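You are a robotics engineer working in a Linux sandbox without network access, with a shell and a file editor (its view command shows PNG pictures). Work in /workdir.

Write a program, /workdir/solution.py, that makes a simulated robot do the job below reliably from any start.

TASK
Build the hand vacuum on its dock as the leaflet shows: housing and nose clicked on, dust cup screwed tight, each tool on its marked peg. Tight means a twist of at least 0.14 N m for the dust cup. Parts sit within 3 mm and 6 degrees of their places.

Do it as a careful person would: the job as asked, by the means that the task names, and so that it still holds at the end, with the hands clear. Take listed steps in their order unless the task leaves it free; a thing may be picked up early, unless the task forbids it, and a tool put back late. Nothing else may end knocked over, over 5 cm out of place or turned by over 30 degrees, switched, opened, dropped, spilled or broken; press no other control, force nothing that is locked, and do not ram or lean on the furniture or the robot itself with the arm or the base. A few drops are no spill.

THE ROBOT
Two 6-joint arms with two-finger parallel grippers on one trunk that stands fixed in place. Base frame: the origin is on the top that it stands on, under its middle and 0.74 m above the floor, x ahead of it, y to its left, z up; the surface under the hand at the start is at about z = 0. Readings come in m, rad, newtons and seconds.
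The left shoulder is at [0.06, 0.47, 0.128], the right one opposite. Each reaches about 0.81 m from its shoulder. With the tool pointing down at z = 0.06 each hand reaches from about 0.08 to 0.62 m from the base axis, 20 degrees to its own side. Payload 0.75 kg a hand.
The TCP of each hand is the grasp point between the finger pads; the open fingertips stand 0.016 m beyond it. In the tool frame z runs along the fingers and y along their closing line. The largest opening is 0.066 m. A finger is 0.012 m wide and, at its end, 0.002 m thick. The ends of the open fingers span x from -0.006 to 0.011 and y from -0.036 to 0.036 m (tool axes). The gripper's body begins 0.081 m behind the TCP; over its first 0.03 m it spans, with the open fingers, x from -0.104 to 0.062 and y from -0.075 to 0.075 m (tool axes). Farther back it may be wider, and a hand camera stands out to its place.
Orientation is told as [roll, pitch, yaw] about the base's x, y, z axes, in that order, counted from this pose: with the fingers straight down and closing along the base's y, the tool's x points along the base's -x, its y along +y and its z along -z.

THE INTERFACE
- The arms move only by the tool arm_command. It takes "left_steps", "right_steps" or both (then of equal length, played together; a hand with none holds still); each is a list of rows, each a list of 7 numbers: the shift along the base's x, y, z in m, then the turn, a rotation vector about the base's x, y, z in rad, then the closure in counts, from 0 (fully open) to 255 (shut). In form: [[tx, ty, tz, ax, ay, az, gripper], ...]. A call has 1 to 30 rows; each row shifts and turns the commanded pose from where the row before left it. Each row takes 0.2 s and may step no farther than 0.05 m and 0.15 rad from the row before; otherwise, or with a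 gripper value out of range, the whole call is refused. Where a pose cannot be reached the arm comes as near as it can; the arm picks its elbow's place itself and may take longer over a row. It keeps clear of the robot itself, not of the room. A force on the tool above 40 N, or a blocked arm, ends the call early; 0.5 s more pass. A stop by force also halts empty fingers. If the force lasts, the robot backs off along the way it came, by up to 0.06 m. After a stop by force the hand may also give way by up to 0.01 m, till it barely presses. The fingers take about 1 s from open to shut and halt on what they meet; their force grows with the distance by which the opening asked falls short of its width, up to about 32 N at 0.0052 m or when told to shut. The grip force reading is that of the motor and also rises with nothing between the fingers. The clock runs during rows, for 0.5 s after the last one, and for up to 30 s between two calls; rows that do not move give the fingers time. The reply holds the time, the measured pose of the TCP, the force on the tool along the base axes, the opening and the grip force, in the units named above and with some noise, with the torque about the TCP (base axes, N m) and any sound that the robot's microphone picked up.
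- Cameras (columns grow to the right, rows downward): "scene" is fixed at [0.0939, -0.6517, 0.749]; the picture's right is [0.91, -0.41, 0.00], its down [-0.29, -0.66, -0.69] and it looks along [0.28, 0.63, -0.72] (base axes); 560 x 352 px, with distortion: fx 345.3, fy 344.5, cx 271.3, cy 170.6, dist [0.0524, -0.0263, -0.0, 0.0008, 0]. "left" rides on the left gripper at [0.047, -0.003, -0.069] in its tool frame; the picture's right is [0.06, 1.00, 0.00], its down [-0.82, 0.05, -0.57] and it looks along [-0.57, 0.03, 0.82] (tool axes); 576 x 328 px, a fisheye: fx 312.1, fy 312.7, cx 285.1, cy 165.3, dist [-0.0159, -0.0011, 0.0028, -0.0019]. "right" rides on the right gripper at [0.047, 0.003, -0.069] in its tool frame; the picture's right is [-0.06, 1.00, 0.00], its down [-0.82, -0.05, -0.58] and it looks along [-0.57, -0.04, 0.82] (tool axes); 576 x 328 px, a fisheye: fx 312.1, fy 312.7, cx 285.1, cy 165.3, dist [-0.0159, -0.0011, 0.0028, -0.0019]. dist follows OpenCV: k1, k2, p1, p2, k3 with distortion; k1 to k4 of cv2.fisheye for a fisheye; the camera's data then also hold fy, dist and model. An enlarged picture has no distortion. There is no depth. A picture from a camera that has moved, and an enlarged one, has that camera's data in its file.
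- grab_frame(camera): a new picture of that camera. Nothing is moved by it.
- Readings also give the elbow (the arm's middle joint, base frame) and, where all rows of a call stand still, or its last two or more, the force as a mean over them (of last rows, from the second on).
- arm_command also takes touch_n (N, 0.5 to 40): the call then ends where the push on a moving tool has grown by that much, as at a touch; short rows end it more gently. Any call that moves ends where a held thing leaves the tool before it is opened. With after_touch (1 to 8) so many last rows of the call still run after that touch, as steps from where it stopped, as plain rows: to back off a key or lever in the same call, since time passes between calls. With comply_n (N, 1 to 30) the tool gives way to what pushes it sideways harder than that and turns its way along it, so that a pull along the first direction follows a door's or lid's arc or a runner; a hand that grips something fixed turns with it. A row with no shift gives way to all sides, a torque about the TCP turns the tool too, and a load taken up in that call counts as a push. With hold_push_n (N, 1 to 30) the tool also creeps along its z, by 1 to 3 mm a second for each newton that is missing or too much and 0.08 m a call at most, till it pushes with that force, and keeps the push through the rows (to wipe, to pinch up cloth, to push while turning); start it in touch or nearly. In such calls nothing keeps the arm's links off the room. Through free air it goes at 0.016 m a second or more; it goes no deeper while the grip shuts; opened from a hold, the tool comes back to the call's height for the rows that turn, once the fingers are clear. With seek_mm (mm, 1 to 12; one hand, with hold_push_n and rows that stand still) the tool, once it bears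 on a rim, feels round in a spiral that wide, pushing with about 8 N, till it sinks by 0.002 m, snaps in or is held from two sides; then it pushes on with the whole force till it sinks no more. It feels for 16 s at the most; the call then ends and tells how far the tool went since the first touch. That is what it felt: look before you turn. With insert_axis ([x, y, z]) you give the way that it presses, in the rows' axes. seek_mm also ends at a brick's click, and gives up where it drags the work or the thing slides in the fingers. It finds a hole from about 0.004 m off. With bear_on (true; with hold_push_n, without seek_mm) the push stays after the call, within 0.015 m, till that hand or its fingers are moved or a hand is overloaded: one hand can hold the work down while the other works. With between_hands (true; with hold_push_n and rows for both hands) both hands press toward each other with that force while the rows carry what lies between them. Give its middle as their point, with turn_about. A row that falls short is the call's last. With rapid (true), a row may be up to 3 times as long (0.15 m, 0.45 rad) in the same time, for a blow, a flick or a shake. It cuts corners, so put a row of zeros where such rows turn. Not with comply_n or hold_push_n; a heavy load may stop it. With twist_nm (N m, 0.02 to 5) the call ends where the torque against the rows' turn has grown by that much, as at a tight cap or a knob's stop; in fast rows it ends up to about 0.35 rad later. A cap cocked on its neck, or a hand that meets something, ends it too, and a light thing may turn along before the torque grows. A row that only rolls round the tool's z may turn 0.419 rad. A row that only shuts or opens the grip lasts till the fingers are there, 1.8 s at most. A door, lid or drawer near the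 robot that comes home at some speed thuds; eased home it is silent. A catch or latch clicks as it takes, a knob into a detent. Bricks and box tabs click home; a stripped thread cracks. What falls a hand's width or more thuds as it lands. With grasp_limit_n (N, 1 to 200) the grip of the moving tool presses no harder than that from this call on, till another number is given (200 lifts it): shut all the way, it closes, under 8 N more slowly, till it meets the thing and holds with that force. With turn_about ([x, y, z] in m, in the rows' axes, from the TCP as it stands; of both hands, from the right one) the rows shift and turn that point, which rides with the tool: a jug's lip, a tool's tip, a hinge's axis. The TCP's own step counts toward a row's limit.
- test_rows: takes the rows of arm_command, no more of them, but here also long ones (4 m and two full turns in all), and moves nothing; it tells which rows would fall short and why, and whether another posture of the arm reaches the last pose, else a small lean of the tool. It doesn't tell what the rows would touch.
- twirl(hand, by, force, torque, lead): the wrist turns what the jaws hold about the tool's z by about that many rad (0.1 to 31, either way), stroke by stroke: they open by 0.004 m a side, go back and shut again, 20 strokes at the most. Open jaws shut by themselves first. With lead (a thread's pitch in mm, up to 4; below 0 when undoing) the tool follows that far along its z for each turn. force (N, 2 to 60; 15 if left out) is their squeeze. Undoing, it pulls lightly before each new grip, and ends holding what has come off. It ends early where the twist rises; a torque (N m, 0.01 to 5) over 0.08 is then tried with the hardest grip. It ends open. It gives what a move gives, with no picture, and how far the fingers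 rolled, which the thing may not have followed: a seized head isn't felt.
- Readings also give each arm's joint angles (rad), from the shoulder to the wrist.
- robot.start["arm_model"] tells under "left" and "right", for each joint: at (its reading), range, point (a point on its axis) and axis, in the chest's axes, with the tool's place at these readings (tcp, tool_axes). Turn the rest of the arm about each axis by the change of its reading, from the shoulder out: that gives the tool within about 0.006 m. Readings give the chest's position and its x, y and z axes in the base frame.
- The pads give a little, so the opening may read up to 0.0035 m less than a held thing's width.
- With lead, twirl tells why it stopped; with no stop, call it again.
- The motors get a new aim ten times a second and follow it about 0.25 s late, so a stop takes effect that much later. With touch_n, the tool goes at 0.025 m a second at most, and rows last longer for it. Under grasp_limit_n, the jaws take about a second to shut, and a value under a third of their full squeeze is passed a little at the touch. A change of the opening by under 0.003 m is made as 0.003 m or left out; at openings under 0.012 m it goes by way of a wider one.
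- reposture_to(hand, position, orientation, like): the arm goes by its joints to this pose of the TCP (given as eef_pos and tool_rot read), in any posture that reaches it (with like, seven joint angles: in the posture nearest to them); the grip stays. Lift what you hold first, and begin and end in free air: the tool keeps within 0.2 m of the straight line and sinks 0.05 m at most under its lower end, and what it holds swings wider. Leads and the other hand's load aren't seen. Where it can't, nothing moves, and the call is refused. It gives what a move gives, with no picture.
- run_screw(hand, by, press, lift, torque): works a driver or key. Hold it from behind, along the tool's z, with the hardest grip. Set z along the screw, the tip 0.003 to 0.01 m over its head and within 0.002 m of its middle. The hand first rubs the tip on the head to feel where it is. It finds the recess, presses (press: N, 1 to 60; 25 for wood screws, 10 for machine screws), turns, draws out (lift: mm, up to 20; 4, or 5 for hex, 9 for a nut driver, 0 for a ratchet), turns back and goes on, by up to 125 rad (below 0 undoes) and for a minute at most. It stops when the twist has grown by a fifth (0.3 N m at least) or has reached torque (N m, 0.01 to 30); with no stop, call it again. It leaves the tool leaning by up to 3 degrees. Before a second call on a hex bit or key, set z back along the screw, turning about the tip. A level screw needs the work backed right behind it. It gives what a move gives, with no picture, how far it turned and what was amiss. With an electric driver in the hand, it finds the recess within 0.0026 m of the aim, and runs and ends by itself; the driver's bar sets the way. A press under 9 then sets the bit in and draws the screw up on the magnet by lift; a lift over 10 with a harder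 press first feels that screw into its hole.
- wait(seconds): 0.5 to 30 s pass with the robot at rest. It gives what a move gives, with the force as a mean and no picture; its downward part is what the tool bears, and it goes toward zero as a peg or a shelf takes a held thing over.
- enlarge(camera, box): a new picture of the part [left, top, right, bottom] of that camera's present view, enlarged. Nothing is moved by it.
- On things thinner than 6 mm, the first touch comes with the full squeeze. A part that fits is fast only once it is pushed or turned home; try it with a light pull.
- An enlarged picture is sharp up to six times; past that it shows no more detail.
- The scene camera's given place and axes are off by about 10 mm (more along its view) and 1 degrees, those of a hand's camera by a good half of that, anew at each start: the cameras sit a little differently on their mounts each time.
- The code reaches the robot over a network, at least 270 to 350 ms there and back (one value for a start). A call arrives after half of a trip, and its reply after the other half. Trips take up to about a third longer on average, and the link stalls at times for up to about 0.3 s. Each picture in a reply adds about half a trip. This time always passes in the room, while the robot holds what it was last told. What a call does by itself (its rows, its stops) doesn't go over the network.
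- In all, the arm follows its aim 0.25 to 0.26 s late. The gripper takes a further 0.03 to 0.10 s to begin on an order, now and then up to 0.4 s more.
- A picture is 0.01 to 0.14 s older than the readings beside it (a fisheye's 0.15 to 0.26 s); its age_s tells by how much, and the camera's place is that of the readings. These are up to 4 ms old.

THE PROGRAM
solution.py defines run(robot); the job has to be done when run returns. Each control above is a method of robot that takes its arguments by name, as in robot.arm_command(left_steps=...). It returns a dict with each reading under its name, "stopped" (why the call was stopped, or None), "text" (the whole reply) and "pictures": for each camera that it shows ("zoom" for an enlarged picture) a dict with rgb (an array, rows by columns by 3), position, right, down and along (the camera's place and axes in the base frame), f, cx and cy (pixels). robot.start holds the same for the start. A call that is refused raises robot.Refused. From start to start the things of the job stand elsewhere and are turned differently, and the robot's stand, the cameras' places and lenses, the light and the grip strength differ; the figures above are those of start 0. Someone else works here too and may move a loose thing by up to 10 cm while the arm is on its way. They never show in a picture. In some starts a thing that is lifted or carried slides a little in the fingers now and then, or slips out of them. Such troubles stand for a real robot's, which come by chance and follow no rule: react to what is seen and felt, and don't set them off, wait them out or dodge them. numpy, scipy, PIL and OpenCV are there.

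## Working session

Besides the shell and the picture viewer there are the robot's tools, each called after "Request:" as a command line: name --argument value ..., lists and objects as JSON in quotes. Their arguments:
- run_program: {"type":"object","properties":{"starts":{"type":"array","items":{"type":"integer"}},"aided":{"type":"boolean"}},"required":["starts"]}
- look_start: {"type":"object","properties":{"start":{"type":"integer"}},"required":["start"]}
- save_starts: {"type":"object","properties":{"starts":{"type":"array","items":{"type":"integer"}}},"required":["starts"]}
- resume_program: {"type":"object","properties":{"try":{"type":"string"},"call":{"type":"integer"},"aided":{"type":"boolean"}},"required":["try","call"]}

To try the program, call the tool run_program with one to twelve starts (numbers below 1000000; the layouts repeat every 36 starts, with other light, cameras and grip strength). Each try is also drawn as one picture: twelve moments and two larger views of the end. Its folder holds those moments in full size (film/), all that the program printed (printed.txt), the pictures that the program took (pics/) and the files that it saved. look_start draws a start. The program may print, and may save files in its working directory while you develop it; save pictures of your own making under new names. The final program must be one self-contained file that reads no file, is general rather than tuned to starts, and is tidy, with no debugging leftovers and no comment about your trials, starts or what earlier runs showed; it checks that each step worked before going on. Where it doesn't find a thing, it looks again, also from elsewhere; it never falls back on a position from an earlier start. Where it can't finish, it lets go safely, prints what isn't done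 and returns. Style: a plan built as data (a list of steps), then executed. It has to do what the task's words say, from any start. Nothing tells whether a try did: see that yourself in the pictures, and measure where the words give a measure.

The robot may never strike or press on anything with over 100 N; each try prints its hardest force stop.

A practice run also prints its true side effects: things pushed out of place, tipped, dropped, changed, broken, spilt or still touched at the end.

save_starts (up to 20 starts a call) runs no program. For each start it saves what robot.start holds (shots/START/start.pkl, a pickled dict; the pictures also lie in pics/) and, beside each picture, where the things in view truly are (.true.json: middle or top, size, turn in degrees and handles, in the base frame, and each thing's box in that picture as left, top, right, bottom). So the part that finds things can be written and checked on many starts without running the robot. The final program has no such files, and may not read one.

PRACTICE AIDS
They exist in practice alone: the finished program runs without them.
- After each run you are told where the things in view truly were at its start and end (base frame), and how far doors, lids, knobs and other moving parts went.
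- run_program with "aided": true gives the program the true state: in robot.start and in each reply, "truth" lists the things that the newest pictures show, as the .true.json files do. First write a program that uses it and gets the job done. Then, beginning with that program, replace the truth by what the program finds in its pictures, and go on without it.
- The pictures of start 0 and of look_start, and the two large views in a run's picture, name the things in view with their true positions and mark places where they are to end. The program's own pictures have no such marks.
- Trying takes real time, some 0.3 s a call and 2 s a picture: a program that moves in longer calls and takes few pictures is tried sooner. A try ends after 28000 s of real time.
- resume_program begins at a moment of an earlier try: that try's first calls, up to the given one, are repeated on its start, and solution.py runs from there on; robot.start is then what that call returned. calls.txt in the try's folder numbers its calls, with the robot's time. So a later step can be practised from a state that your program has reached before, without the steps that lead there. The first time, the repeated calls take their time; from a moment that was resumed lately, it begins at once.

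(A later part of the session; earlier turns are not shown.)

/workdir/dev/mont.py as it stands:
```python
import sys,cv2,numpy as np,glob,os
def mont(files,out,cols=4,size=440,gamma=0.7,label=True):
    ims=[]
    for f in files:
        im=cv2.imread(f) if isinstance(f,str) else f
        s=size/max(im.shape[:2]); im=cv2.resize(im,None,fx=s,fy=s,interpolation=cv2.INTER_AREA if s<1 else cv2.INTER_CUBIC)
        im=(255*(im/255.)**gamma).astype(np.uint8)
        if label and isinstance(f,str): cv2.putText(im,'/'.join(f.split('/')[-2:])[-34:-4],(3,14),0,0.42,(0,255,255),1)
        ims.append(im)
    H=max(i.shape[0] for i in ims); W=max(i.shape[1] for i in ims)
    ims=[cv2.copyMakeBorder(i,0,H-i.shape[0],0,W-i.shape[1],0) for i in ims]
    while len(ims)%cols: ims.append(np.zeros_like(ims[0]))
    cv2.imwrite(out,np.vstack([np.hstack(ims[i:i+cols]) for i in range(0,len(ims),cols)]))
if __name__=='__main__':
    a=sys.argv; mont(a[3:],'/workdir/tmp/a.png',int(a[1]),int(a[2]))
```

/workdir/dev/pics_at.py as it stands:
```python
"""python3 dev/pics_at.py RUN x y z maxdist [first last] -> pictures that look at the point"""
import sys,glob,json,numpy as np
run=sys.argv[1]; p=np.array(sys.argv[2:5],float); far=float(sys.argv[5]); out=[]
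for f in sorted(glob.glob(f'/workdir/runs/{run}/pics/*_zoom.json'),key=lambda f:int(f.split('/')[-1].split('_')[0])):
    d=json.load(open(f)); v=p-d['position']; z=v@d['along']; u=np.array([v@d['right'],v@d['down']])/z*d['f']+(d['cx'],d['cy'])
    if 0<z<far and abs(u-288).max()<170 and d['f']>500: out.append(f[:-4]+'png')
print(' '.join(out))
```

View /workdir/tmp/a.png

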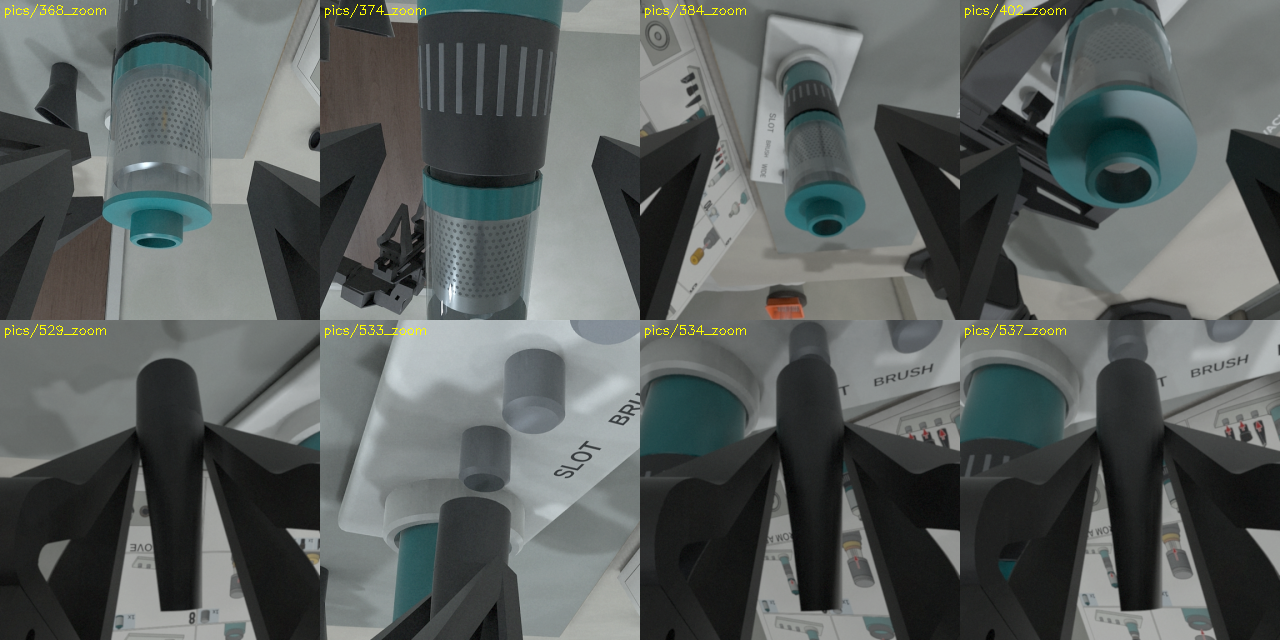

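```bash
cd /workdir; cmp solution.py tmp/final_v3.py && echo same
```

```text
same
```

Request:
run_program --starts '[300,301,302,303,304,305,306,307,308,309,310,311]'

```text
start 300: the program ran to its end; ended at 1480 s after 718 calls; force stops 0; side effects: none; picture: runs/035_start300/film.png
truly, at the start (base frame, m): charging dock middle [0.315, -0.03, 0.029], turned -90.0 degrees; battery handle middle [0.116, 0.162, 0.025], turned -84.0 degrees; fan motor middle [0.242, 0.17, 0.032], turned -22.0 degrees; foam filter middle [0.454, -0.008, 0.023], turned 163.0 degrees; pleated filter middle [0.477, 0.252, 0.03], turned -175.0 degrees; mesh shroud middle [0.21, -0.087, 0.038], turned 164.0 degrees; slot nozzle middle [0.46, 0.108, 0.055], turned 166.0 degrees; dusting brush middle [0.57, -0.282, 0.017], turned 64.0 degrees; wide nozzle middle [0.315, -0.276, 0.041], turned 136.0 degrees; motor housing middle [0.33, 0.249, 0.037], turned 109.0 degrees; dust cup middle [0.259, -0.383, 0.037], turned 176.0 degrees; nose cone middle [0.423, -0.26, 0.03], turned 71.0 degrees; hand vacuum board middle [0.335, -0.03, 0.006], turned -90.0 degrees; hand vacuum leaflet middle [0.613, -0.021, 0.133], turned -89.0 degrees
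truly, at the end (base frame, m): charging dock middle [0.315, -0.03, 0.029], turned -90.0 degrees; battery handle middle [0.316, 0.035, 0.063], turned -8.0 degrees; fan motor middle [0.315, 0.036, 0.106], turned 9.0 degrees; foam filter middle [0.316, 0.035, 0.145], turned 87.0 degrees; pleated filter middle [0.315, 0.035, 0.174], turned 61.0 degrees; mesh shroud middle [0.315, 0.035, 0.172], turned 104.0 degrees; slot nozzle middle [0.323, -0.031, 0.071], turned -91.0 degrees; dusting brush middle [0.323, -0.076, 0.054], turned -105.0 degrees; wide nozzle middle [0.323, -0.122, 0.057], turned 91.0 degrees; motor housing middle [0.316, 0.035, 0.127], turned 59.0 degrees; dust cup middle [0.316, 0.035, 0.178], turned 84.0 degrees; nose cone middle [0.316, 0.035, 0.227], turned 42.0 degrees
Done: find the dock and the parts
Done: keep the parts from rolling off the board
Done: put the battery handle on the dock
Done: put the fan motor on the battery handle
Done: put the motor housing on the battery handle
Done: click the motor housing home
Done: put the foam filter on the motor housing
Setback: the left arm was stopped: stopped in row 7 (left hand): the held thing left the tool; the commanded pose is now the measured one
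Done: put the pleated filter on the motor housing
Done: put the mesh shroud on the motor housing
Done: put the dust cup on the motor housing
Done: screw the dust cup tight
Done: put the nose cone on the dust cup
Done: click the nose cone home
Setback: the left arm was stopped: stopped in row 11 (left hand): the held thing left the tool; the commanded pose is now the measured one
Setback: the slot nozzle cannot be set down with this grip
Done: put the slot nozzle on the dock
Done: put the dusting brush on the dock
Done: put the wide nozzle on the dock
Done: look over the work

start 301: the program ran to its end; ended at 1028 s after 510 calls; force stops 0; side effects: none; picture: runs/035_start301/film.png
truly, at the start (base frame, m): charging dock middle [0.315, -0.03, 0.029], turned -90.0 degrees; battery handle middle [0.189, 0.148, 0.047], turned -29.0 degrees; fan motor middle [0.2, -0.063, 0.032], turned -28.0 degrees; foam filter middle [0.403, 0.064, 0.023], turned -162.0 degrees; pleated filter middle [0.482, 0.248, 0.03], turned -98.0 degrees; mesh shroud middle [0.193, 0.015, 0.038], turned -107.0 degrees; slot nozzle middle [0.463, -0.034, 0.055], turned 54.0 degrees; dusting brush middle [0.314, -0.314, 0.038], turned -124.0 degrees; wide nozzle middle [0.429, -0.312, 0.041], turned 71.0 degrees; motor housing middle [0.352, 0.282, 0.037], turned 34.0 degrees; dust cup middle [0.239, -0.374, 0.037], turned 154.0 degrees; nose cone middle [0.354, -0.412, 0.03], turned -115.0 degrees; hand vacuum board middle [0.335, -0.03, 0.006], turned -90.0 degrees; hand vacuum leaflet middle [0.607, -0.074, 0.133], turned -90.0 degrees
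truly, at the end (base frame, m): charging dock middle [0.315, -0.029, 0.029], turned -90.0 degrees; battery handle middle [0.316, 0.037, 0.063], turned -97.0 degrees; fan motor middle [0.315, 0.036, 0.106], turned -9.0 degrees; foam filter middle [0.316, 0.037, 0.145], turned -157.0 degrees; pleated filter middle [0.316, 0.037, 0.174], turned -160.0 degrees; mesh shroud middle [0.316, 0.037, 0.172], turned -139.0 degrees; slot nozzle middle [0.323, -0.03, 0.071], turned 90.0 degrees; dusting brush middle [0.324, -0.075, 0.054], turned 5.0 degrees; wide nozzle middle [0.324, -0.121, 0.057], turned 90.0 degrees; motor housing middle [0.316, 0.037, 0.127], turned 77.0 degrees; dust cup middle [0.316, 0.037, 0.178], turned 47.0 degrees; nose cone middle [0.316, 0.037, 0.227], turned -136.0 degrees
Done: find the dock and the parts
Done: keep the parts from rolling off the board
Done: put the battery handle on the dock
Done: put the fan motor on the battery handle
Done: put the motor housing on the battery handle
Done: click the motor housing home
Done: put the foam filter on the motor housing
Done: put the pleated filter on the motor housing
Done: put the mesh shroud on the motor housing
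Done: put the dust cup on the motor housing
Done: screw the dust cup tight
Done: put the nose cone on the dust cup
Done: click the nose cone home
Done: put the slot nozzle on the dock
Done: put the dusting brush on the dock
Done: put the wide nozzle on the dock
Done: look over the work

start 302: the program ran to its end; ended at 1224 s after 564 calls; force stops 0; side effects: none; picture: runs/035_start302/film.png
truly, at the start (base frame, m): charging dock middle [0.343, -0.05, 0.029], turned 88.0 degrees; battery handle middle [0.133, 0.188, 0.025], turned 87.0 degrees; fan motor middle [0.258, 0.35, 0.032], turned 127.0 degrees; foam filter middle [0.404, 0.177, 0.023], turned 151.0 degrees; pleated filter middle [0.374, 0.259, 0.03], turned 11.0 degrees; mesh shroud middle [0.222, -0.057, 0.038], turned -78.0 degrees; slot nozzle middle [0.447, 0.046, 0.055], turned 133.0 degrees; dusting brush middle [0.432, -0.25, 0.038], turned 138.0 degrees; wide nozzle middle [0.311, -0.351, 0.041], turned 75.0 degrees; motor housing middle [0.471, 0.315, 0.037], turned 19.0 degrees; dust cup middle [0.187, -0.225, 0.037], turned -115.0 degrees; nose cone middle [0.426, -0.43, 0.027], turned -133.0 degrees; hand vacuum board middle [0.335, -0.03, 0.006], turned -90.0 degrees; hand vacuum leaflet middle [0.605, -0.03, 0.133], turned -90.0 degrees
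truly, at the end (base frame, m): charging dock middle [0.343, -0.05, 0.029], turned 88.0 degrees; battery handle middle [0.341, -0.116, 0.063], turned -82.0 degrees; fan motor middle [0.34, -0.116, 0.106], turned 15.0 degrees; foam filter middle [0.34, -0.116, 0.145], turned 107.0 degrees; pleated filter middle [0.34, -0.116, 0.174], turned -110.0 degrees; mesh shroud middle [0.34, -0.116, 0.172], turned -88.0 degrees; slot nozzle middle [0.336, -0.049, 0.071], turned 86.0 degrees; dusting brush middle [0.337, -0.003, 0.054], turned -164.0 degrees; wide nozzle middle [0.338, 0.042, 0.057], turned 87.0 degrees; motor housing middle [0.341, -0.116, 0.127], turned 41.0 degrees; dust cup middle [0.341, -0.116, 0.178], turned -62.0 degrees; nose cone middle [0.341, -0.116, 0.227], turned 7.0 degrees
Done: find the dock and the parts
Setback: the dust cup is no longer where it was
Done: keep the parts from rolling off the board
Done: put the battery handle on the dock
Done: put the fan motor on the battery handle
Done: put the motor housing on the battery handle
Done: click the motor housing home
Done: put the foam filter on the motor housing
Done: put the pleated filter on the motor housing
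Done: put the mesh shroud on the motor housing
Done: put the dust cup on the motor housing
Done: screw the dust cup tight
Done: put the nose cone on the dust cup
Done: click the nose cone home
Done: put the slot nozzle on the dock
Done: put the dusting brush on the dock
Done: put the wide nozzle on the dock
Done: look over the work

start 303: the program ran to its end; ended at 1028 s after 513 calls; force stops 0; side effects: none; picture: runs/035_start303/film.png
truly, at the start (base frame, m): charging dock middle [0.305, -0.014, 0.029], turned -91.0 degrees; battery handle middle [0.192, 0.318, 0.047], turned -172.0 degrees; fan motor middle [0.174, 0.104, 0.032], turned -160.0 degrees; foam filter middle [0.319, 0.154, 0.023], turned -166.0 degrees; pleated filter middle [0.378, 0.36, 0.03], turned 44.0 degrees; mesh shroud middle [0.228, -0.383, 0.038], turned 8.0 degrees; slot nozzle middle [0.443, 0.058, 0.055], turned -121.0 degrees; dusting brush middle [0.676, -0.351, 0.017], turned -32.0 degrees; wide nozzle middle [0.316, -0.382, 0.041], turned 126.0 degrees; motor housing middle [0.453, 0.318, 0.037], turned -77.0 degrees; dust cup middle [0.228, -0.229, 0.037], turned 49.0 degrees; nose cone middle [0.425, -0.272, 0.03], turned -3.0 degrees; hand vacuum board middle [0.325, -0.014, 0.006], turned -91.0 degrees; hand vacuum leaflet middle [0.613, -0.043, 0.133], turned -90.0 degrees
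truly, at the end (base frame, m): charging dock middle [0.305, -0.014, 0.029], turned -90.0 degrees; battery handle middle [0.306, 0.05, 0.063], turned -117.0 degrees; fan motor middle [0.306, 0.05, 0.106], turned -114.0 degrees; foam filter middle [0.305, 0.051, 0.145], turned 169.0 degrees; pleated filter middle [0.305, 0.05, 0.174], turned 30.0 degrees; mesh shroud middle [0.305, 0.051, 0.172], turned -47.0 degrees; slot nozzle middle [0.313, -0.016, 0.071], turned -90.0 degrees; dusting brush middle [0.312, -0.06, 0.054], turned -149.0 degrees; wide nozzle middle [0.313, -0.106, 0.057], turned -91.0 degrees; motor housing middle [0.306, 0.05, 0.127], turned 43.0 degrees; dust cup middle [0.306, 0.05, 0.178], turned 77.0 degrees; nose cone middle [0.306, 0.05, 0.227], turned 68.0 degrees
Done: find the dock and the parts
Done: keep the parts from rolling off the board
Done: put the battery handle on the dock
Done: put the fan motor on the battery handle
Done: put the motor housing on the battery handle
Done: click the motor housing home
Done: put the foam filter on the motor housing
Done: put the pleated filter on the motor housing
Done: put the mesh shroud on the motor housing
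Done: put the dust cup on the motor housing
Done: screw the dust cup tight
Done: put the nose cone on the dust cup
Done: click the nose cone home
Done: put the slot nozzle on the dock
Done: put the dusting brush on the dock
Done: put the wide nozzle on the dock
Done: look over the work

start 304: the program ran to its end; ended at 1238 s after 633 calls; force stops 0; side effects: none; picture: runs/035_start304/film.png
truly, at the start (base frame, m): charging dock middle [0.332, 0.009, 0.029], turned 172.0 degrees; battery handle middle [0.182, 0.218, 0.047], turned -137.0 degrees; fan motor middle [0.257, 0.117, 0.032], turned 27.0 degrees; foam filter middle [0.304, -0.092, 0.023], turned 175.0 degrees; pleated filter middle [0.416, 0.301, 0.03], turned -126.0 degrees; mesh shroud middle [0.134, -0.147, 0.021], turned -90.0 degrees; slot nozzle middle [0.419, -0.097, 0.055], turned 41.0 degrees; dusting brush middle [0.414, -0.336, 0.038], turned 127.0 degrees; wide nozzle middle [0.448, -0.401, 0.041], turned 119.0 degrees; motor housing middle [0.355, 0.33, 0.037], turned -147.0 degrees; dust cup middle [0.215, -0.217, 0.037], turned 171.0 degrees; nose cone middle [0.336, -0.408, 0.03], turned 120.0 degrees; hand vacuum board middle [0.335, -0.03, 0.006], turned -90.0 degrees; hand vacuum leaflet middle [0.607, 0.045, 0.133], turned -90.0 degrees
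truly, at the end (base frame, m): charging dock middle [0.332, 0.01, 0.029], turned 172.0 degrees; battery handle middle [0.396, 0.001, 0.063], turned -66.0 degrees; fan motor middle [0.395, 0.001, 0.106], turned 8.0 degrees; foam filter middle [0.396, 0.0, 0.145], turned -159.0 degrees; pleated filter middle [0.396, 0.0, 0.174], turned 161.0 degrees; mesh shroud middle [0.397, 0.0, 0.172], turned 41.0 degrees; slot nozzle middle [0.329, 0.002, 0.071], turned -8.0 degrees; dusting brush middle [0.285, 0.009, 0.054], turned 170.0 degrees; wide nozzle middle [0.24, 0.015, 0.057], turned -7.0 degrees; motor housing middle [0.396, 0.001, 0.127], turned 95.0 degrees; dust cup middle [0.396, 0.0, 0.178], turned 20.0 degrees; nose cone middle [0.396, 0.0, 0.227], turned -115.0 degrees
Done: find the dock and the parts
Done: keep the parts from rolling off the board
Done: put the battery handle on the dock
Done: put the fan motor on the battery handle
Done: put the motor housing on the battery handle
Done: click the motor housing home
Done: put the foam filter on the motor housing
Done: put the pleated filter on the motor housing
Done: put the mesh shroud on the motor housing
Done: put the dust cup on the motor housing
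Done: screw the dust cup tight
Done: put the nose cone on the dust cup
Done: click the nose cone home
Done: put the slot nozzle on the dock
Done: put the dusting brush on the dock
Setback: the wide nozzle cannot be set down with this grip
Done: put the wide nozzle on the dock
Done: look over the work

start 305: the program ran to its end; ended at 1012 s after 509 calls; force stops 0; side effects: none; picture: runs/035_start305/film.png
truly, at the start (base frame, m): charging dock middle [0.311, 0.091, 0.029], turned -90.0 degrees; battery handle middle [0.222, 0.359, 0.047], turned 87.0 degrees; fan motor middle [0.245, 0.461, 0.032], turned -33.0 degrees; foam filter middle [0.443, 0.287, 0.023], turned 84.0 degrees; pleated filter middle [0.458, 0.438, 0.03], turned 45.0 degrees; mesh shroud middle [0.207, 0.074, 0.038], turned -149.0 degrees; slot nozzle middle [0.47, -0.01, 0.055], turned -24.0 degrees; dusting brush middle [0.337, -0.236, 0.038], turned -107.0 degrees; wide nozzle middle [0.485, -0.189, 0.041], turned 5.0 degrees; motor housing middle [0.327, 0.363, 0.037], turned -159.0 degrees; dust cup middle [0.248, -0.256, 0.037], turned 31.0 degrees; nose cone middle [0.46, -0.314, 0.026], turned -95.0 degrees; hand vacuum board middle [0.331, 0.091, 0.006], turned -90.0 degrees; hand vacuum leaflet middle [0.605, 0.07, 0.133], turned -90.0 degrees
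truly, at the end (base frame, m): charging dock middle [0.311, 0.091, 0.029], turned -90.0 degrees; battery handle middle [0.311, 0.157, 0.063], turned 128.0 degrees; fan motor middle [0.311, 0.156, 0.106], turned 38.0 degrees; foam filter middle [0.311, 0.157, 0.145], turned 63.0 degrees; pleated filter middle [0.311, 0.157, 0.174], turned -50.0 degrees; mesh shroud middle [0.31, 0.157, 0.172], turned -131.0 degrees; slot nozzle middle [0.319, 0.09, 0.071], turned 89.0 degrees; dusting brush middle [0.319, 0.045, 0.054], turned -107.0 degrees; wide nozzle middle [0.319, 0.0, 0.057], turned 89.0 degrees; motor housing middle [0.311, 0.157, 0.127], turned 152.0 degrees; dust cup middle [0.311, 0.157, 0.178], turned 105.0 degrees; nose cone middle [0.311, 0.157, 0.227], turned 45.0 degrees; hand vacuum board middle [0.331, 0.091, 0.006], turned -90.0 degrees
Done: find the dock and the parts
Done: keep the parts from rolling off the board
Done: put the battery handle on the dock
Done: put the fan motor on the battery handle
Done: put the motor housing on the battery handle
Done: click the motor housing home
Done: put the foam filter on the motor housing
Done: put the pleated filter on the motor housing
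Done: put the mesh shroud on the motor housing
Done: put the dust cup on the motor housing
Done: screw the dust cup tight
Done: put the nose cone on the dust cup
Done: click the nose cone home
Done: put the slot nozzle on the dock
Done: put the dusting brush on the dock
Done: put the wide nozzle on the dock
Done: look over the work

start 306: the program ran to its end; ended at 1124 s after 569 calls; force stops 0; side effects: none; picture: runs/035_start306/film.png
truly, at the start (base frame, m): charging dock middle [0.309, -0.085, 0.029], turned -94.0 degrees; battery handle middle [0.205, 0.301, 0.047], turned 163.0 degrees; fan motor middle [0.179, 0.085, 0.032], turned 176.0 degrees; foam filter middle [0.427, 0.062, 0.023], turned 161.0 degrees; pleated filter middle [0.454, 0.234, 0.03], turned -36.0 degrees; mesh shroud middle [0.204, 0.015, 0.038], turned 146.0 degrees; slot nozzle middle [0.448, -0.07, 0.055], turned 164.0 degrees; dusting brush middle [0.479, -0.307, 0.038], turned -105.0 degrees; wide nozzle middle [0.423, -0.306, 0.041], turned -12.0 degrees; motor housing middle [0.328, 0.338, 0.037], turned 30.0 degrees; dust cup middle [0.251, -0.346, 0.037], turned 153.0 degrees; nose cone middle [0.309, -0.27, 0.03], turned -148.0 degrees; hand vacuum board middle [0.335, -0.03, 0.006], turned -90.0 degrees; hand vacuum leaflet middle [0.605, -0.03, 0.133], turned -90.0 degrees
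truly, at the end (base frame, m): charging dock middle [0.309, -0.085, 0.029], turned -95.0 degrees; battery handle middle [0.315, -0.021, 0.063], turned -149.0 degrees; fan motor middle [0.315, -0.022, 0.106], turned 80.0 degrees; foam filter middle [0.315, -0.021, 0.145], turned 154.0 degrees; pleated filter middle [0.315, -0.021, 0.174], turned -132.0 degrees; mesh shroud middle [0.315, -0.021, 0.172], turned 108.0 degrees; slot nozzle middle [0.318, -0.087, 0.071], turned 85.0 degrees; dusting brush middle [0.314, -0.132, 0.054], turned -127.0 degrees; wide nozzle middle [0.31, -0.178, 0.057], turned 85.0 degrees; motor housing middle [0.315, -0.021, 0.127], turned 163.0 degrees; dust cup middle [0.315, -0.021, 0.178], turned -9.0 degrees; nose cone middle [0.315, -0.021, 0.227], turned -162.0 degrees
Done: find the dock and the parts
Done: keep the parts from rolling off the board
Done: put the battery handle on the dock
Setback: the left arm was stopped: stopped in row 6 (left hand): the held thing left the tool; the commanded pose is now the measured one
Done: put the fan motor on the battery handle
Done: put the motor housing on the battery handle
Done: click the motor housing home
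Done: put the foam filter on the motor housing
Done: put the pleated filter on the motor housing
Done: put the mesh shroud on the motor housing
Done: put the dust cup on the motor housing
Done: screw the dust cup tight
Done: put the nose cone on the dust cup
Done: click the nose cone home
Done: put the slot nozzle on the dock
Done: put the dusting brush on the dock
Done: put the wide nozzle on the dock
Done: look over the work

start 307: the program ran to its end; ended at 1054 s after 534 calls; force stops 0; side effects: none; picture: runs/035_start307/film.png
truly, at the start (base frame, m): charging dock middle [0.315, -0.03, 0.029], turned -90.0 degrees; battery handle middle [0.25, 0.141, 0.047], turned -162.0 degrees; fan motor middle [0.269, 0.263, 0.032], turned 171.0 degrees; foam filter middle [0.453, 0.024, 0.023], turned -104.0 degrees; pleated filter middle [0.328, 0.229, 0.03], turned 41.0 degrees; mesh shroud middle [0.182, -0.132, 0.038], turned -84.0 degrees; slot nozzle middle [0.423, -0.144, 0.055], turned 165.0 degrees; dusting brush middle [0.491, -0.283, 0.038], turned -135.0 degrees; wide nozzle middle [0.534, -0.346, 0.012], turned -2.0 degrees; motor housing middle [0.345, 0.346, 0.037], turned 158.0 degrees; dust cup middle [0.212, -0.353, 0.037], turned 160.0 degrees; nose cone middle [0.36, -0.361, 0.03], turned 28.0 degrees; hand vacuum board middle [0.335, -0.03, 0.006], turned -90.0 degrees; hand vacuum leaflet middle [0.605, -0.03, 0.133], turned -90.0 degrees
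truly, at the end (base frame, m): charging dock middle [0.315, -0.03, 0.029], turned -90.0 degrees; battery handle middle [0.315, 0.034, 0.063], turned 180.0 degrees; fan motor middle [0.315, 0.033, 0.106], turned -158.0 degrees; pleated filter middle [0.314, 0.034, 0.174], turned 3.0 degrees; mesh shroud middle [0.315, 0.035, 0.172], turned -154.0 degrees; slot nozzle middle [0.323, -0.032, 0.071], turned -90.0 degrees; dusting brush middle [0.323, -0.077, 0.054], turned -88.0 degrees; wide nozzle middle [0.324, -0.122, 0.057], turned -89.0 degrees; motor housing middle [0.315, 0.034, 0.127], turned 163.0 degrees; dust cup middle [0.315, 0.034, 0.178], turned 48.0 degrees; nose cone middle [0.315, 0.034, 0.227], turned 8.0 degrees
Done: find the dock and the parts
Done: keep the parts from rolling off the board
Done: put the battery handle on the dock
Done: put the fan motor on the battery handle
Done: put the motor housing on the battery handle
Done: click the motor housing home
Done: put the foam filter on the motor housing
Done: put the pleated filter on the motor housing
Done: put the mesh shroud on the motor housing
Done: put the dust cup on the motor housing
Done: screw the dust cup tight
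Done: put the nose cone on the dust cup
Done: click the nose cone home
Done: put the slot nozzle on the dock
Done: put the dusting brush on the dock
Done: put the wide nozzle on the dock
Done: look over the work

start 308: the program ran to its end; ended at 987 s after 510 calls; force stops 0; side effects: none; picture: runs/035_start308/film.png
truly, at the start (base frame, m): charging dock middle [0.315, -0.03, 0.029], turned -90.0 degrees; battery handle middle [0.185, 0.253, 0.047], turned -108.0 degrees; fan motor middle [0.262, 0.274, 0.032], turned 77.0 degrees; foam filter middle [0.398, 0.04, 0.023], turned -5.0 degrees; pleated filter middle [0.374, 0.22, 0.03], turned -40.0 degrees; mesh shroud middle [0.194, -0.057, 0.038], turned -101.0 degrees; slot nozzle middle [0.407, -0.202, 0.055], turned -60.0 degrees; dusting brush middle [0.306, -0.288, 0.038], turned -147.0 degrees; wide nozzle middle [0.476, -0.334, 0.041], turned 98.0 degrees; motor housing middle [0.375, 0.341, 0.037], turned -154.0 degrees; dust cup middle [0.215, -0.293, 0.037], turned 118.0 degrees; nose cone middle [0.508, -0.397, 0.026], turned 129.0 degrees; hand vacuum board middle [0.335, -0.03, 0.006], turned -90.0 degrees; hand vacuum leaflet middle [0.608, -0.021, 0.133], turned -90.0 degrees
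truly, at the end (base frame, m): charging dock middle [0.315, -0.03, 0.029], turned -90.0 degrees; battery handle middle [0.315, 0.035, 0.063], turned -53.0 degrees; fan motor middle [0.315, 0.035, 0.106], turned 108.0 degrees; foam filter middle [0.315, 0.034, 0.145], turned 5.0 degrees; pleated filter middle [0.315, 0.034, 0.174], turned -39.0 degrees; mesh shroud middle [0.315, 0.034, 0.172], turned -90.0 degrees; slot nozzle middle [0.323, -0.032, 0.071], turned -90.0 degrees; dusting brush middle [0.322, -0.077, 0.054], turned -157.0 degrees; wide nozzle middle [0.323, -0.121, 0.057], turned 91.0 degrees; motor housing middle [0.315, 0.035, 0.127], turned 132.0 degrees; dust cup middle [0.315, 0.035, 0.178], turned 28.0 degrees; nose cone middle [0.315, 0.035, 0.227], turned -160.0 degrees
Done: find the dock and the parts
Done: keep the parts from rolling off the board
Done: put the battery handle on the dock
Done: put the fan motor on the battery handle
Done: put the motor housing on the battery handle
Done: click the motor housing home
Done: put the foam filter on the motor housing
Done: put the pleated filter on the motor housing
Done: put the mesh shroud on the motor housing
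Done: put the dust cup on the motor housing
Done: screw the dust cup tight
Done: put the nose cone on the dust cup
Done: click the nose cone home
Done: put the slot nozzle on the dock
Done: put the dusting brush on the dock
Done: put the wide nozzle on the dock
Done: look over the work

start 309: the program ran to its end; ended at 1190 s after 580 calls; force stops 0; side effects: none; picture: runs/035_start309/film.png
truly, at the start (base frame, m): charging dock middle [0.308, -0.02, 0.029], turned -90.0 degrees; battery handle middle [0.207, 0.14, 0.047], turned -83.0 degrees; fan motor middle [0.132, 0.26, 0.02], turned 92.0 degrees; foam filter middle [0.431, 0.051, 0.023], turned 165.0 degrees; pleated filter middle [0.456, 0.304, 0.03], turned 55.0 degrees; mesh shroud middle [0.216, -0.106, 0.038], turned -126.0 degrees; slot nozzle middle [0.308, -0.226, 0.055], turned 24.0 degrees; dusting brush middle [0.395, -0.409, 0.038], turned 48.0 degrees; wide nozzle middle [0.479, -0.372, 0.041], turned -52.0 degrees; motor housing middle [0.287, 0.282, 0.037], turned -130.0 degrees; dust cup middle [0.201, -0.354, 0.037], turned -74.0 degrees; nose cone middle [0.443, -0.275, 0.03], turned -85.0 degrees; hand vacuum board middle [0.328, -0.02, 0.006], turned -90.0 degrees; hand vacuum leaflet middle [0.605, -0.03, 0.133], turned -90.0 degrees
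truly, at the end (base frame, m): charging dock middle [0.308, -0.02, 0.029], turned -90.0 degrees; battery handle middle [0.309, 0.045, 0.063], turned -95.0 degrees; fan motor middle [0.309, 0.045, 0.106], turned -175.0 degrees; foam filter middle [0.309, 0.045, 0.145], turned 149.0 degrees; pleated filter middle [0.309, 0.046, 0.174], turned 18.0 degrees; mesh shroud middle [0.309, 0.045, 0.172], turned 173.0 degrees; slot nozzle middle [0.316, -0.022, 0.071], turned 90.0 degrees; dusting brush middle [0.317, -0.066, 0.054], turned 149.0 degrees; wide nozzle middle [0.316, -0.112, 0.057], turned -90.0 degrees; motor housing middle [0.309, 0.045, 0.127], turned 166.0 degrees; dust cup middle [0.309, 0.045, 0.178], turned 50.0 degrees; nose cone middle [0.309, 0.045, 0.227], turned -91.0 degrees
Done: find the dock and the parts
Done: keep the parts from rolling off the board
Done: put the battery handle on the dock
Done: put the fan motor on the battery handle
Done: put the motor housing on the battery handle
Done: click the motor housing home
Setback: the foam filter does not sit in its place
Done: put the pleated filter on the motor housing
Done: put the mesh shroud on the motor housing
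Setback: the right arm was stopped: stopped in row 9 (right hand): the held thing left the tool; the commanded pose is now the measured one
Done: put the dust cup on the motor housing
Done: screw the dust cup tight
Setback: the right arm was stopped: stopped in row 7 (right hand): the held thing left the tool; the commanded pose is now the measured one
Done: put the nose cone on the dust cup
Done: click the nose cone home
Done: put the slot nozzle on the dock
Done: put the dusting brush on the dock
Done: put the wide nozzle on the dock
Done: look over the work

start 310: the program ran to its end; ended at 1245 s after 613 calls; force stops 0; side effects: none; picture: runs/035_start310/film.png
truly, at the start (base frame, m): charging dock middle [0.403, -0.07, 0.029], turned -83.0 degrees; battery handle middle [0.221, 0.071, 0.047], turned 30.0 degrees; fan motor middle [0.212, -0.099, 0.032], turned -9.0 degrees; foam filter middle [0.401, 0.186, 0.023], turned -157.0 degrees; pleated filter middle [0.439, 0.278, 0.03], turned -81.0 degrees; mesh shroud middle [0.209, -0.189, 0.038], turned 114.0 degrees; slot nozzle middle [0.312, -0.139, 0.055], turned -177.0 degrees; dusting brush middle [0.286, -0.048, 0.038], turned -163.0 degrees; wide nozzle middle [0.439, -0.465, 0.012], turned -80.0 degrees; motor housing middle [0.354, 0.293, 0.037], turned -93.0 degrees; dust cup middle [0.198, -0.281, 0.037], turned -110.0 degrees; nose cone middle [0.286, -0.382, 0.03], turned -13.0 degrees; hand vacuum board middle [0.335, -0.03, 0.006], turned -90.0 degrees; hand vacuum leaflet middle [0.609, -0.061, 0.133], turned -91.0 degrees
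truly, at the end (base frame, m): charging dock middle [0.403, -0.07, 0.029], turned -83.0 degrees; battery handle middle [0.394, -0.005, 0.063], turned -33.0 degrees; fan motor middle [0.394, -0.004, 0.106], turned 16.0 degrees; foam filter middle [0.395, -0.005, 0.145], turned 140.0 degrees; pleated filter middle [0.394, -0.005, 0.174], turned -127.0 degrees; mesh shroud middle [0.395, -0.005, 0.172], turned 28.0 degrees; slot nozzle middle [0.412, -0.07, 0.071], turned -83.0 degrees; dusting brush middle [0.417, -0.115, 0.054], turned -155.0 degrees; wide nozzle middle [0.423, -0.159, 0.057], turned 97.0 degrees; motor housing middle [0.394, -0.005, 0.127], turned 121.0 degrees; dust cup middle [0.394, -0.005, 0.178], turned 75.0 degrees; nose cone middle [0.394, -0.005, 0.227], turned 103.0 degrees
Done: find the dock and the parts
Done: keep the parts from rolling off the board
Setback: the left arm was stopped: stopped in row 9 (left hand): the held thing left the tool; the commanded pose is now the measured one
Setback: the left arm was stopped: stopped in row 18 (left hand): the held thing left the tool; the commanded pose is now the measured one
Done: put the battery handle on the dock
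Done: put the fan motor on the battery handle
Done: put the motor housing on the battery handle
Done: click the motor housing home
Done: put the foam filter on the motor housing
Done: put the pleated filter on the motor housing
Done: put the mesh shroud on the motor housing
Done: put the dust cup on the motor housing
Done: screw the dust cup tight
Done: put the nose cone on the dust cup
Done: click the nose cone home
Done: put the slot nozzle on the dock
Done: put the dusting brush on the dock
Setback: the right arm was stopped: stopped in row 7 (right hand): the held thing left the tool; the commanded pose is now the measured one
Done: put the wide nozzle on the dock
Done: look over the work

start 311: the program ran to its end; ended at 1043 s after 525 calls; force stops 0; side effects: none; picture: runs/035_start311/film.png
truly, at the start (base frame, m): charging dock middle [0.315, -0.03, 0.029], turned -90.0 degrees; battery handle middle [0.185, 0.171, 0.047], turned -68.0 degrees; fan motor middle [0.206, 0.284, 0.032], turned 80.0 degrees; foam filter middle [0.43, -0.083, 0.023], turned -19.0 degrees; pleated filter middle [0.32, 0.335, 0.03], turned 172.0 degrees; mesh shroud middle [0.204, -0.111, 0.038], turned -47.0 degrees; slot nozzle middle [0.446, -0.015, 0.055], turned -156.0 degrees; dusting brush middle [0.419, -0.405, 0.038], turned 165.0 degrees; wide nozzle middle [0.355, -0.402, 0.041], turned 8.0 degrees; motor housing middle [0.316, 0.222, 0.037], turned -3.0 degrees; dust cup middle [0.208, -0.302, 0.037], turned -170.0 degrees; nose cone middle [0.508, -0.375, 0.026], turned 122.0 degrees; hand vacuum board middle [0.335, -0.03, 0.006], turned -90.0 degrees; hand vacuum leaflet middle [0.605, -0.03, 0.133], turned -90.0 degrees
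truly, at the end (base frame, m): charging dock middle [0.316, -0.029, 0.029], turned -90.0 degrees; battery handle middle [0.316, 0.037, 0.063], turned -67.0 degrees; fan motor middle [0.316, 0.037, 0.106], turned 170.0 degrees; foam filter middle [0.316, 0.037, 0.145], turned -11.0 degrees; pleated filter middle [0.316, 0.036, 0.174], turned 51.0 degrees; mesh shroud middle [0.317, 0.037, 0.172], turned 12.0 degrees; slot nozzle middle [0.323, -0.031, 0.071], turned -93.0 degrees; dusting brush middle [0.324, -0.076, 0.054], turned -175.0 degrees; wide nozzle middle [0.324, -0.12, 0.057], turned 90.0 degrees; motor housing middle [0.316, 0.037, 0.127], turned -163.0 degrees; dust cup middle [0.316, 0.037, 0.178], turned 103.0 degrees; nose cone middle [0.316, 0.037, 0.227], turned 170.0 degrees
Done: find the dock and the parts
Done: keep the parts from rolling off the board
Setback: the battery handle is no longer where it was
Done: put the battery handle on the dock
Done: put the fan motor on the battery handle
Done: put the motor housing on the battery handle
Done: click the motor housing home
Done: put the foam filter on the motor housing
Done: put the pleated filter on the motor housing
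Done: put the mesh shroud on the motor housing
Done: put the dust cup on the motor housing
Done: screw the dust cup tight
Done: put the nose cone on the dust cup
Done: click the nose cone home
Done: put the slot nozzle on the dock
Done: put the dusting brush on the dock
Done: put the wide nozzle on the dock
Done: look over the work
```

```bash
cd /workdir; F=($(python3 dev/pics_at.py 035_start307 0.315 0.034 0.16 0.4)); printf '%s\n' "${F[@]}" | xargs -n1 basename | tr '\n' ' '; python3 dev/mont.py 5 256 ${F[@]:2:5}
```

```text
029_zoom.png 138_zoom.png 160_zoom.png 172_zoom.png 178_zoom.png 210_zoom.png 219_zoom.png 220_zoom.png 240_zoom.png 249_zoom.png 250_zoom.png 270_zoom.png 283_zoom.png 305_zoom.png 319_zoom.png 326_zoom.png 334_zoom.png 403_zoom.png 434_zoom.png 583_zoom.png 585_zoom.png 
```

View /workdir/tmp/a.png

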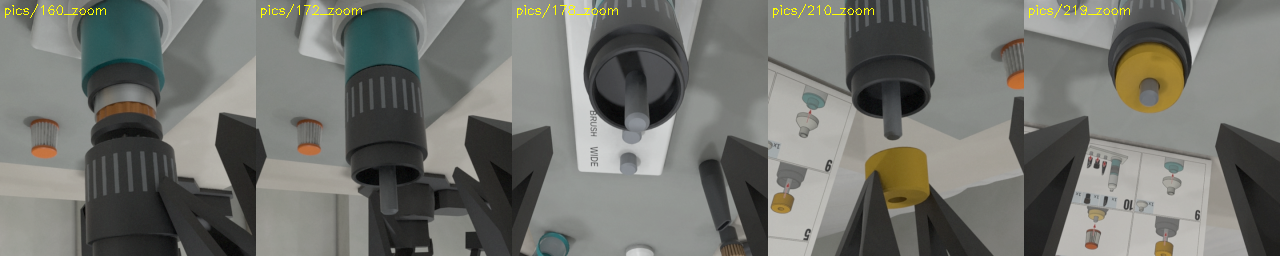

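View /workdir/runs/035_start300/film.png

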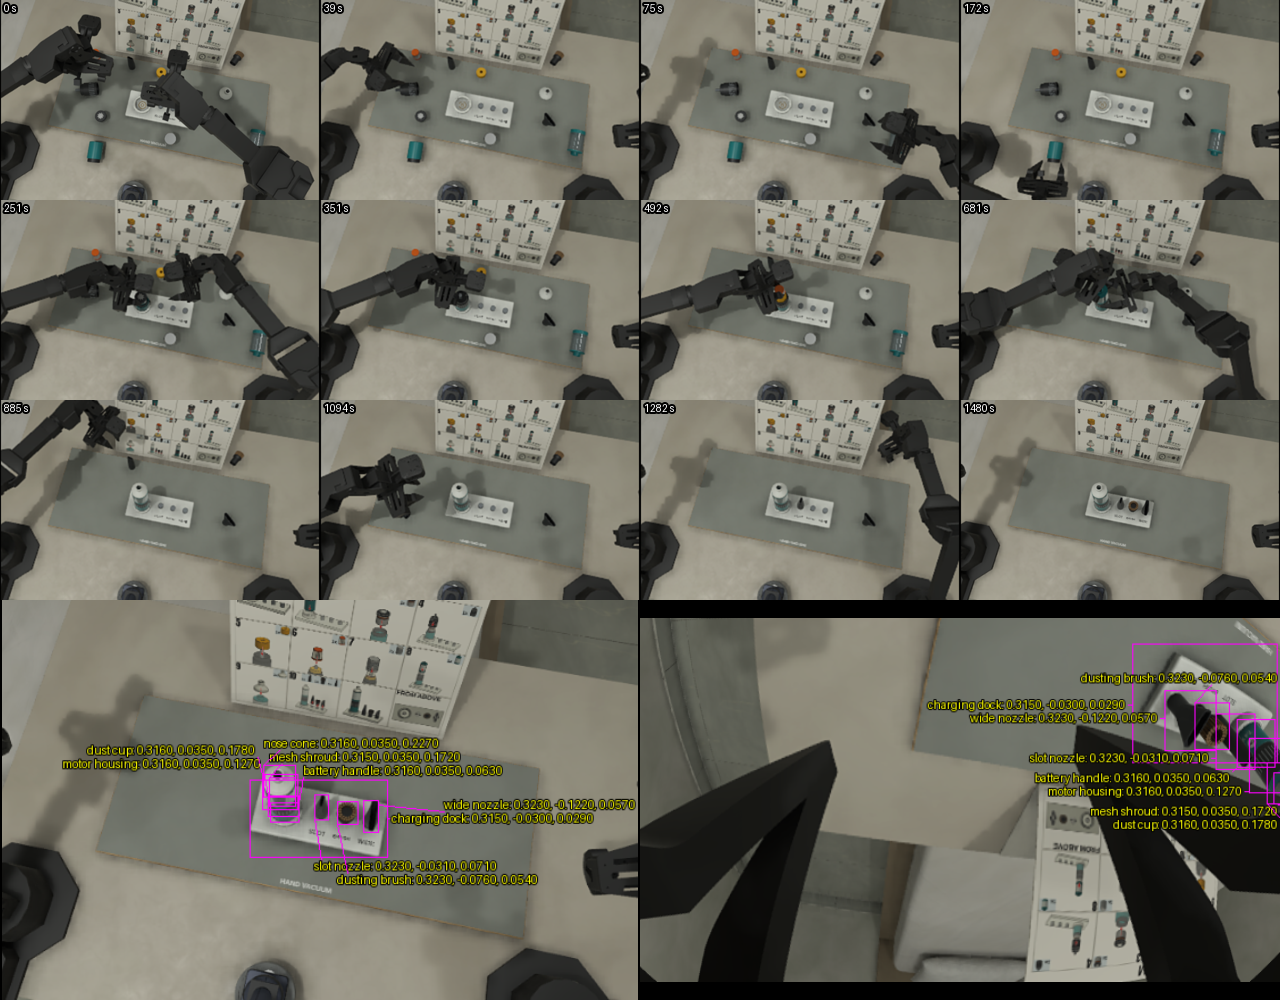

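```bash
cd /workdir; cmp solution.py tmp/final_v3.py && echo same
```

```text
same
```

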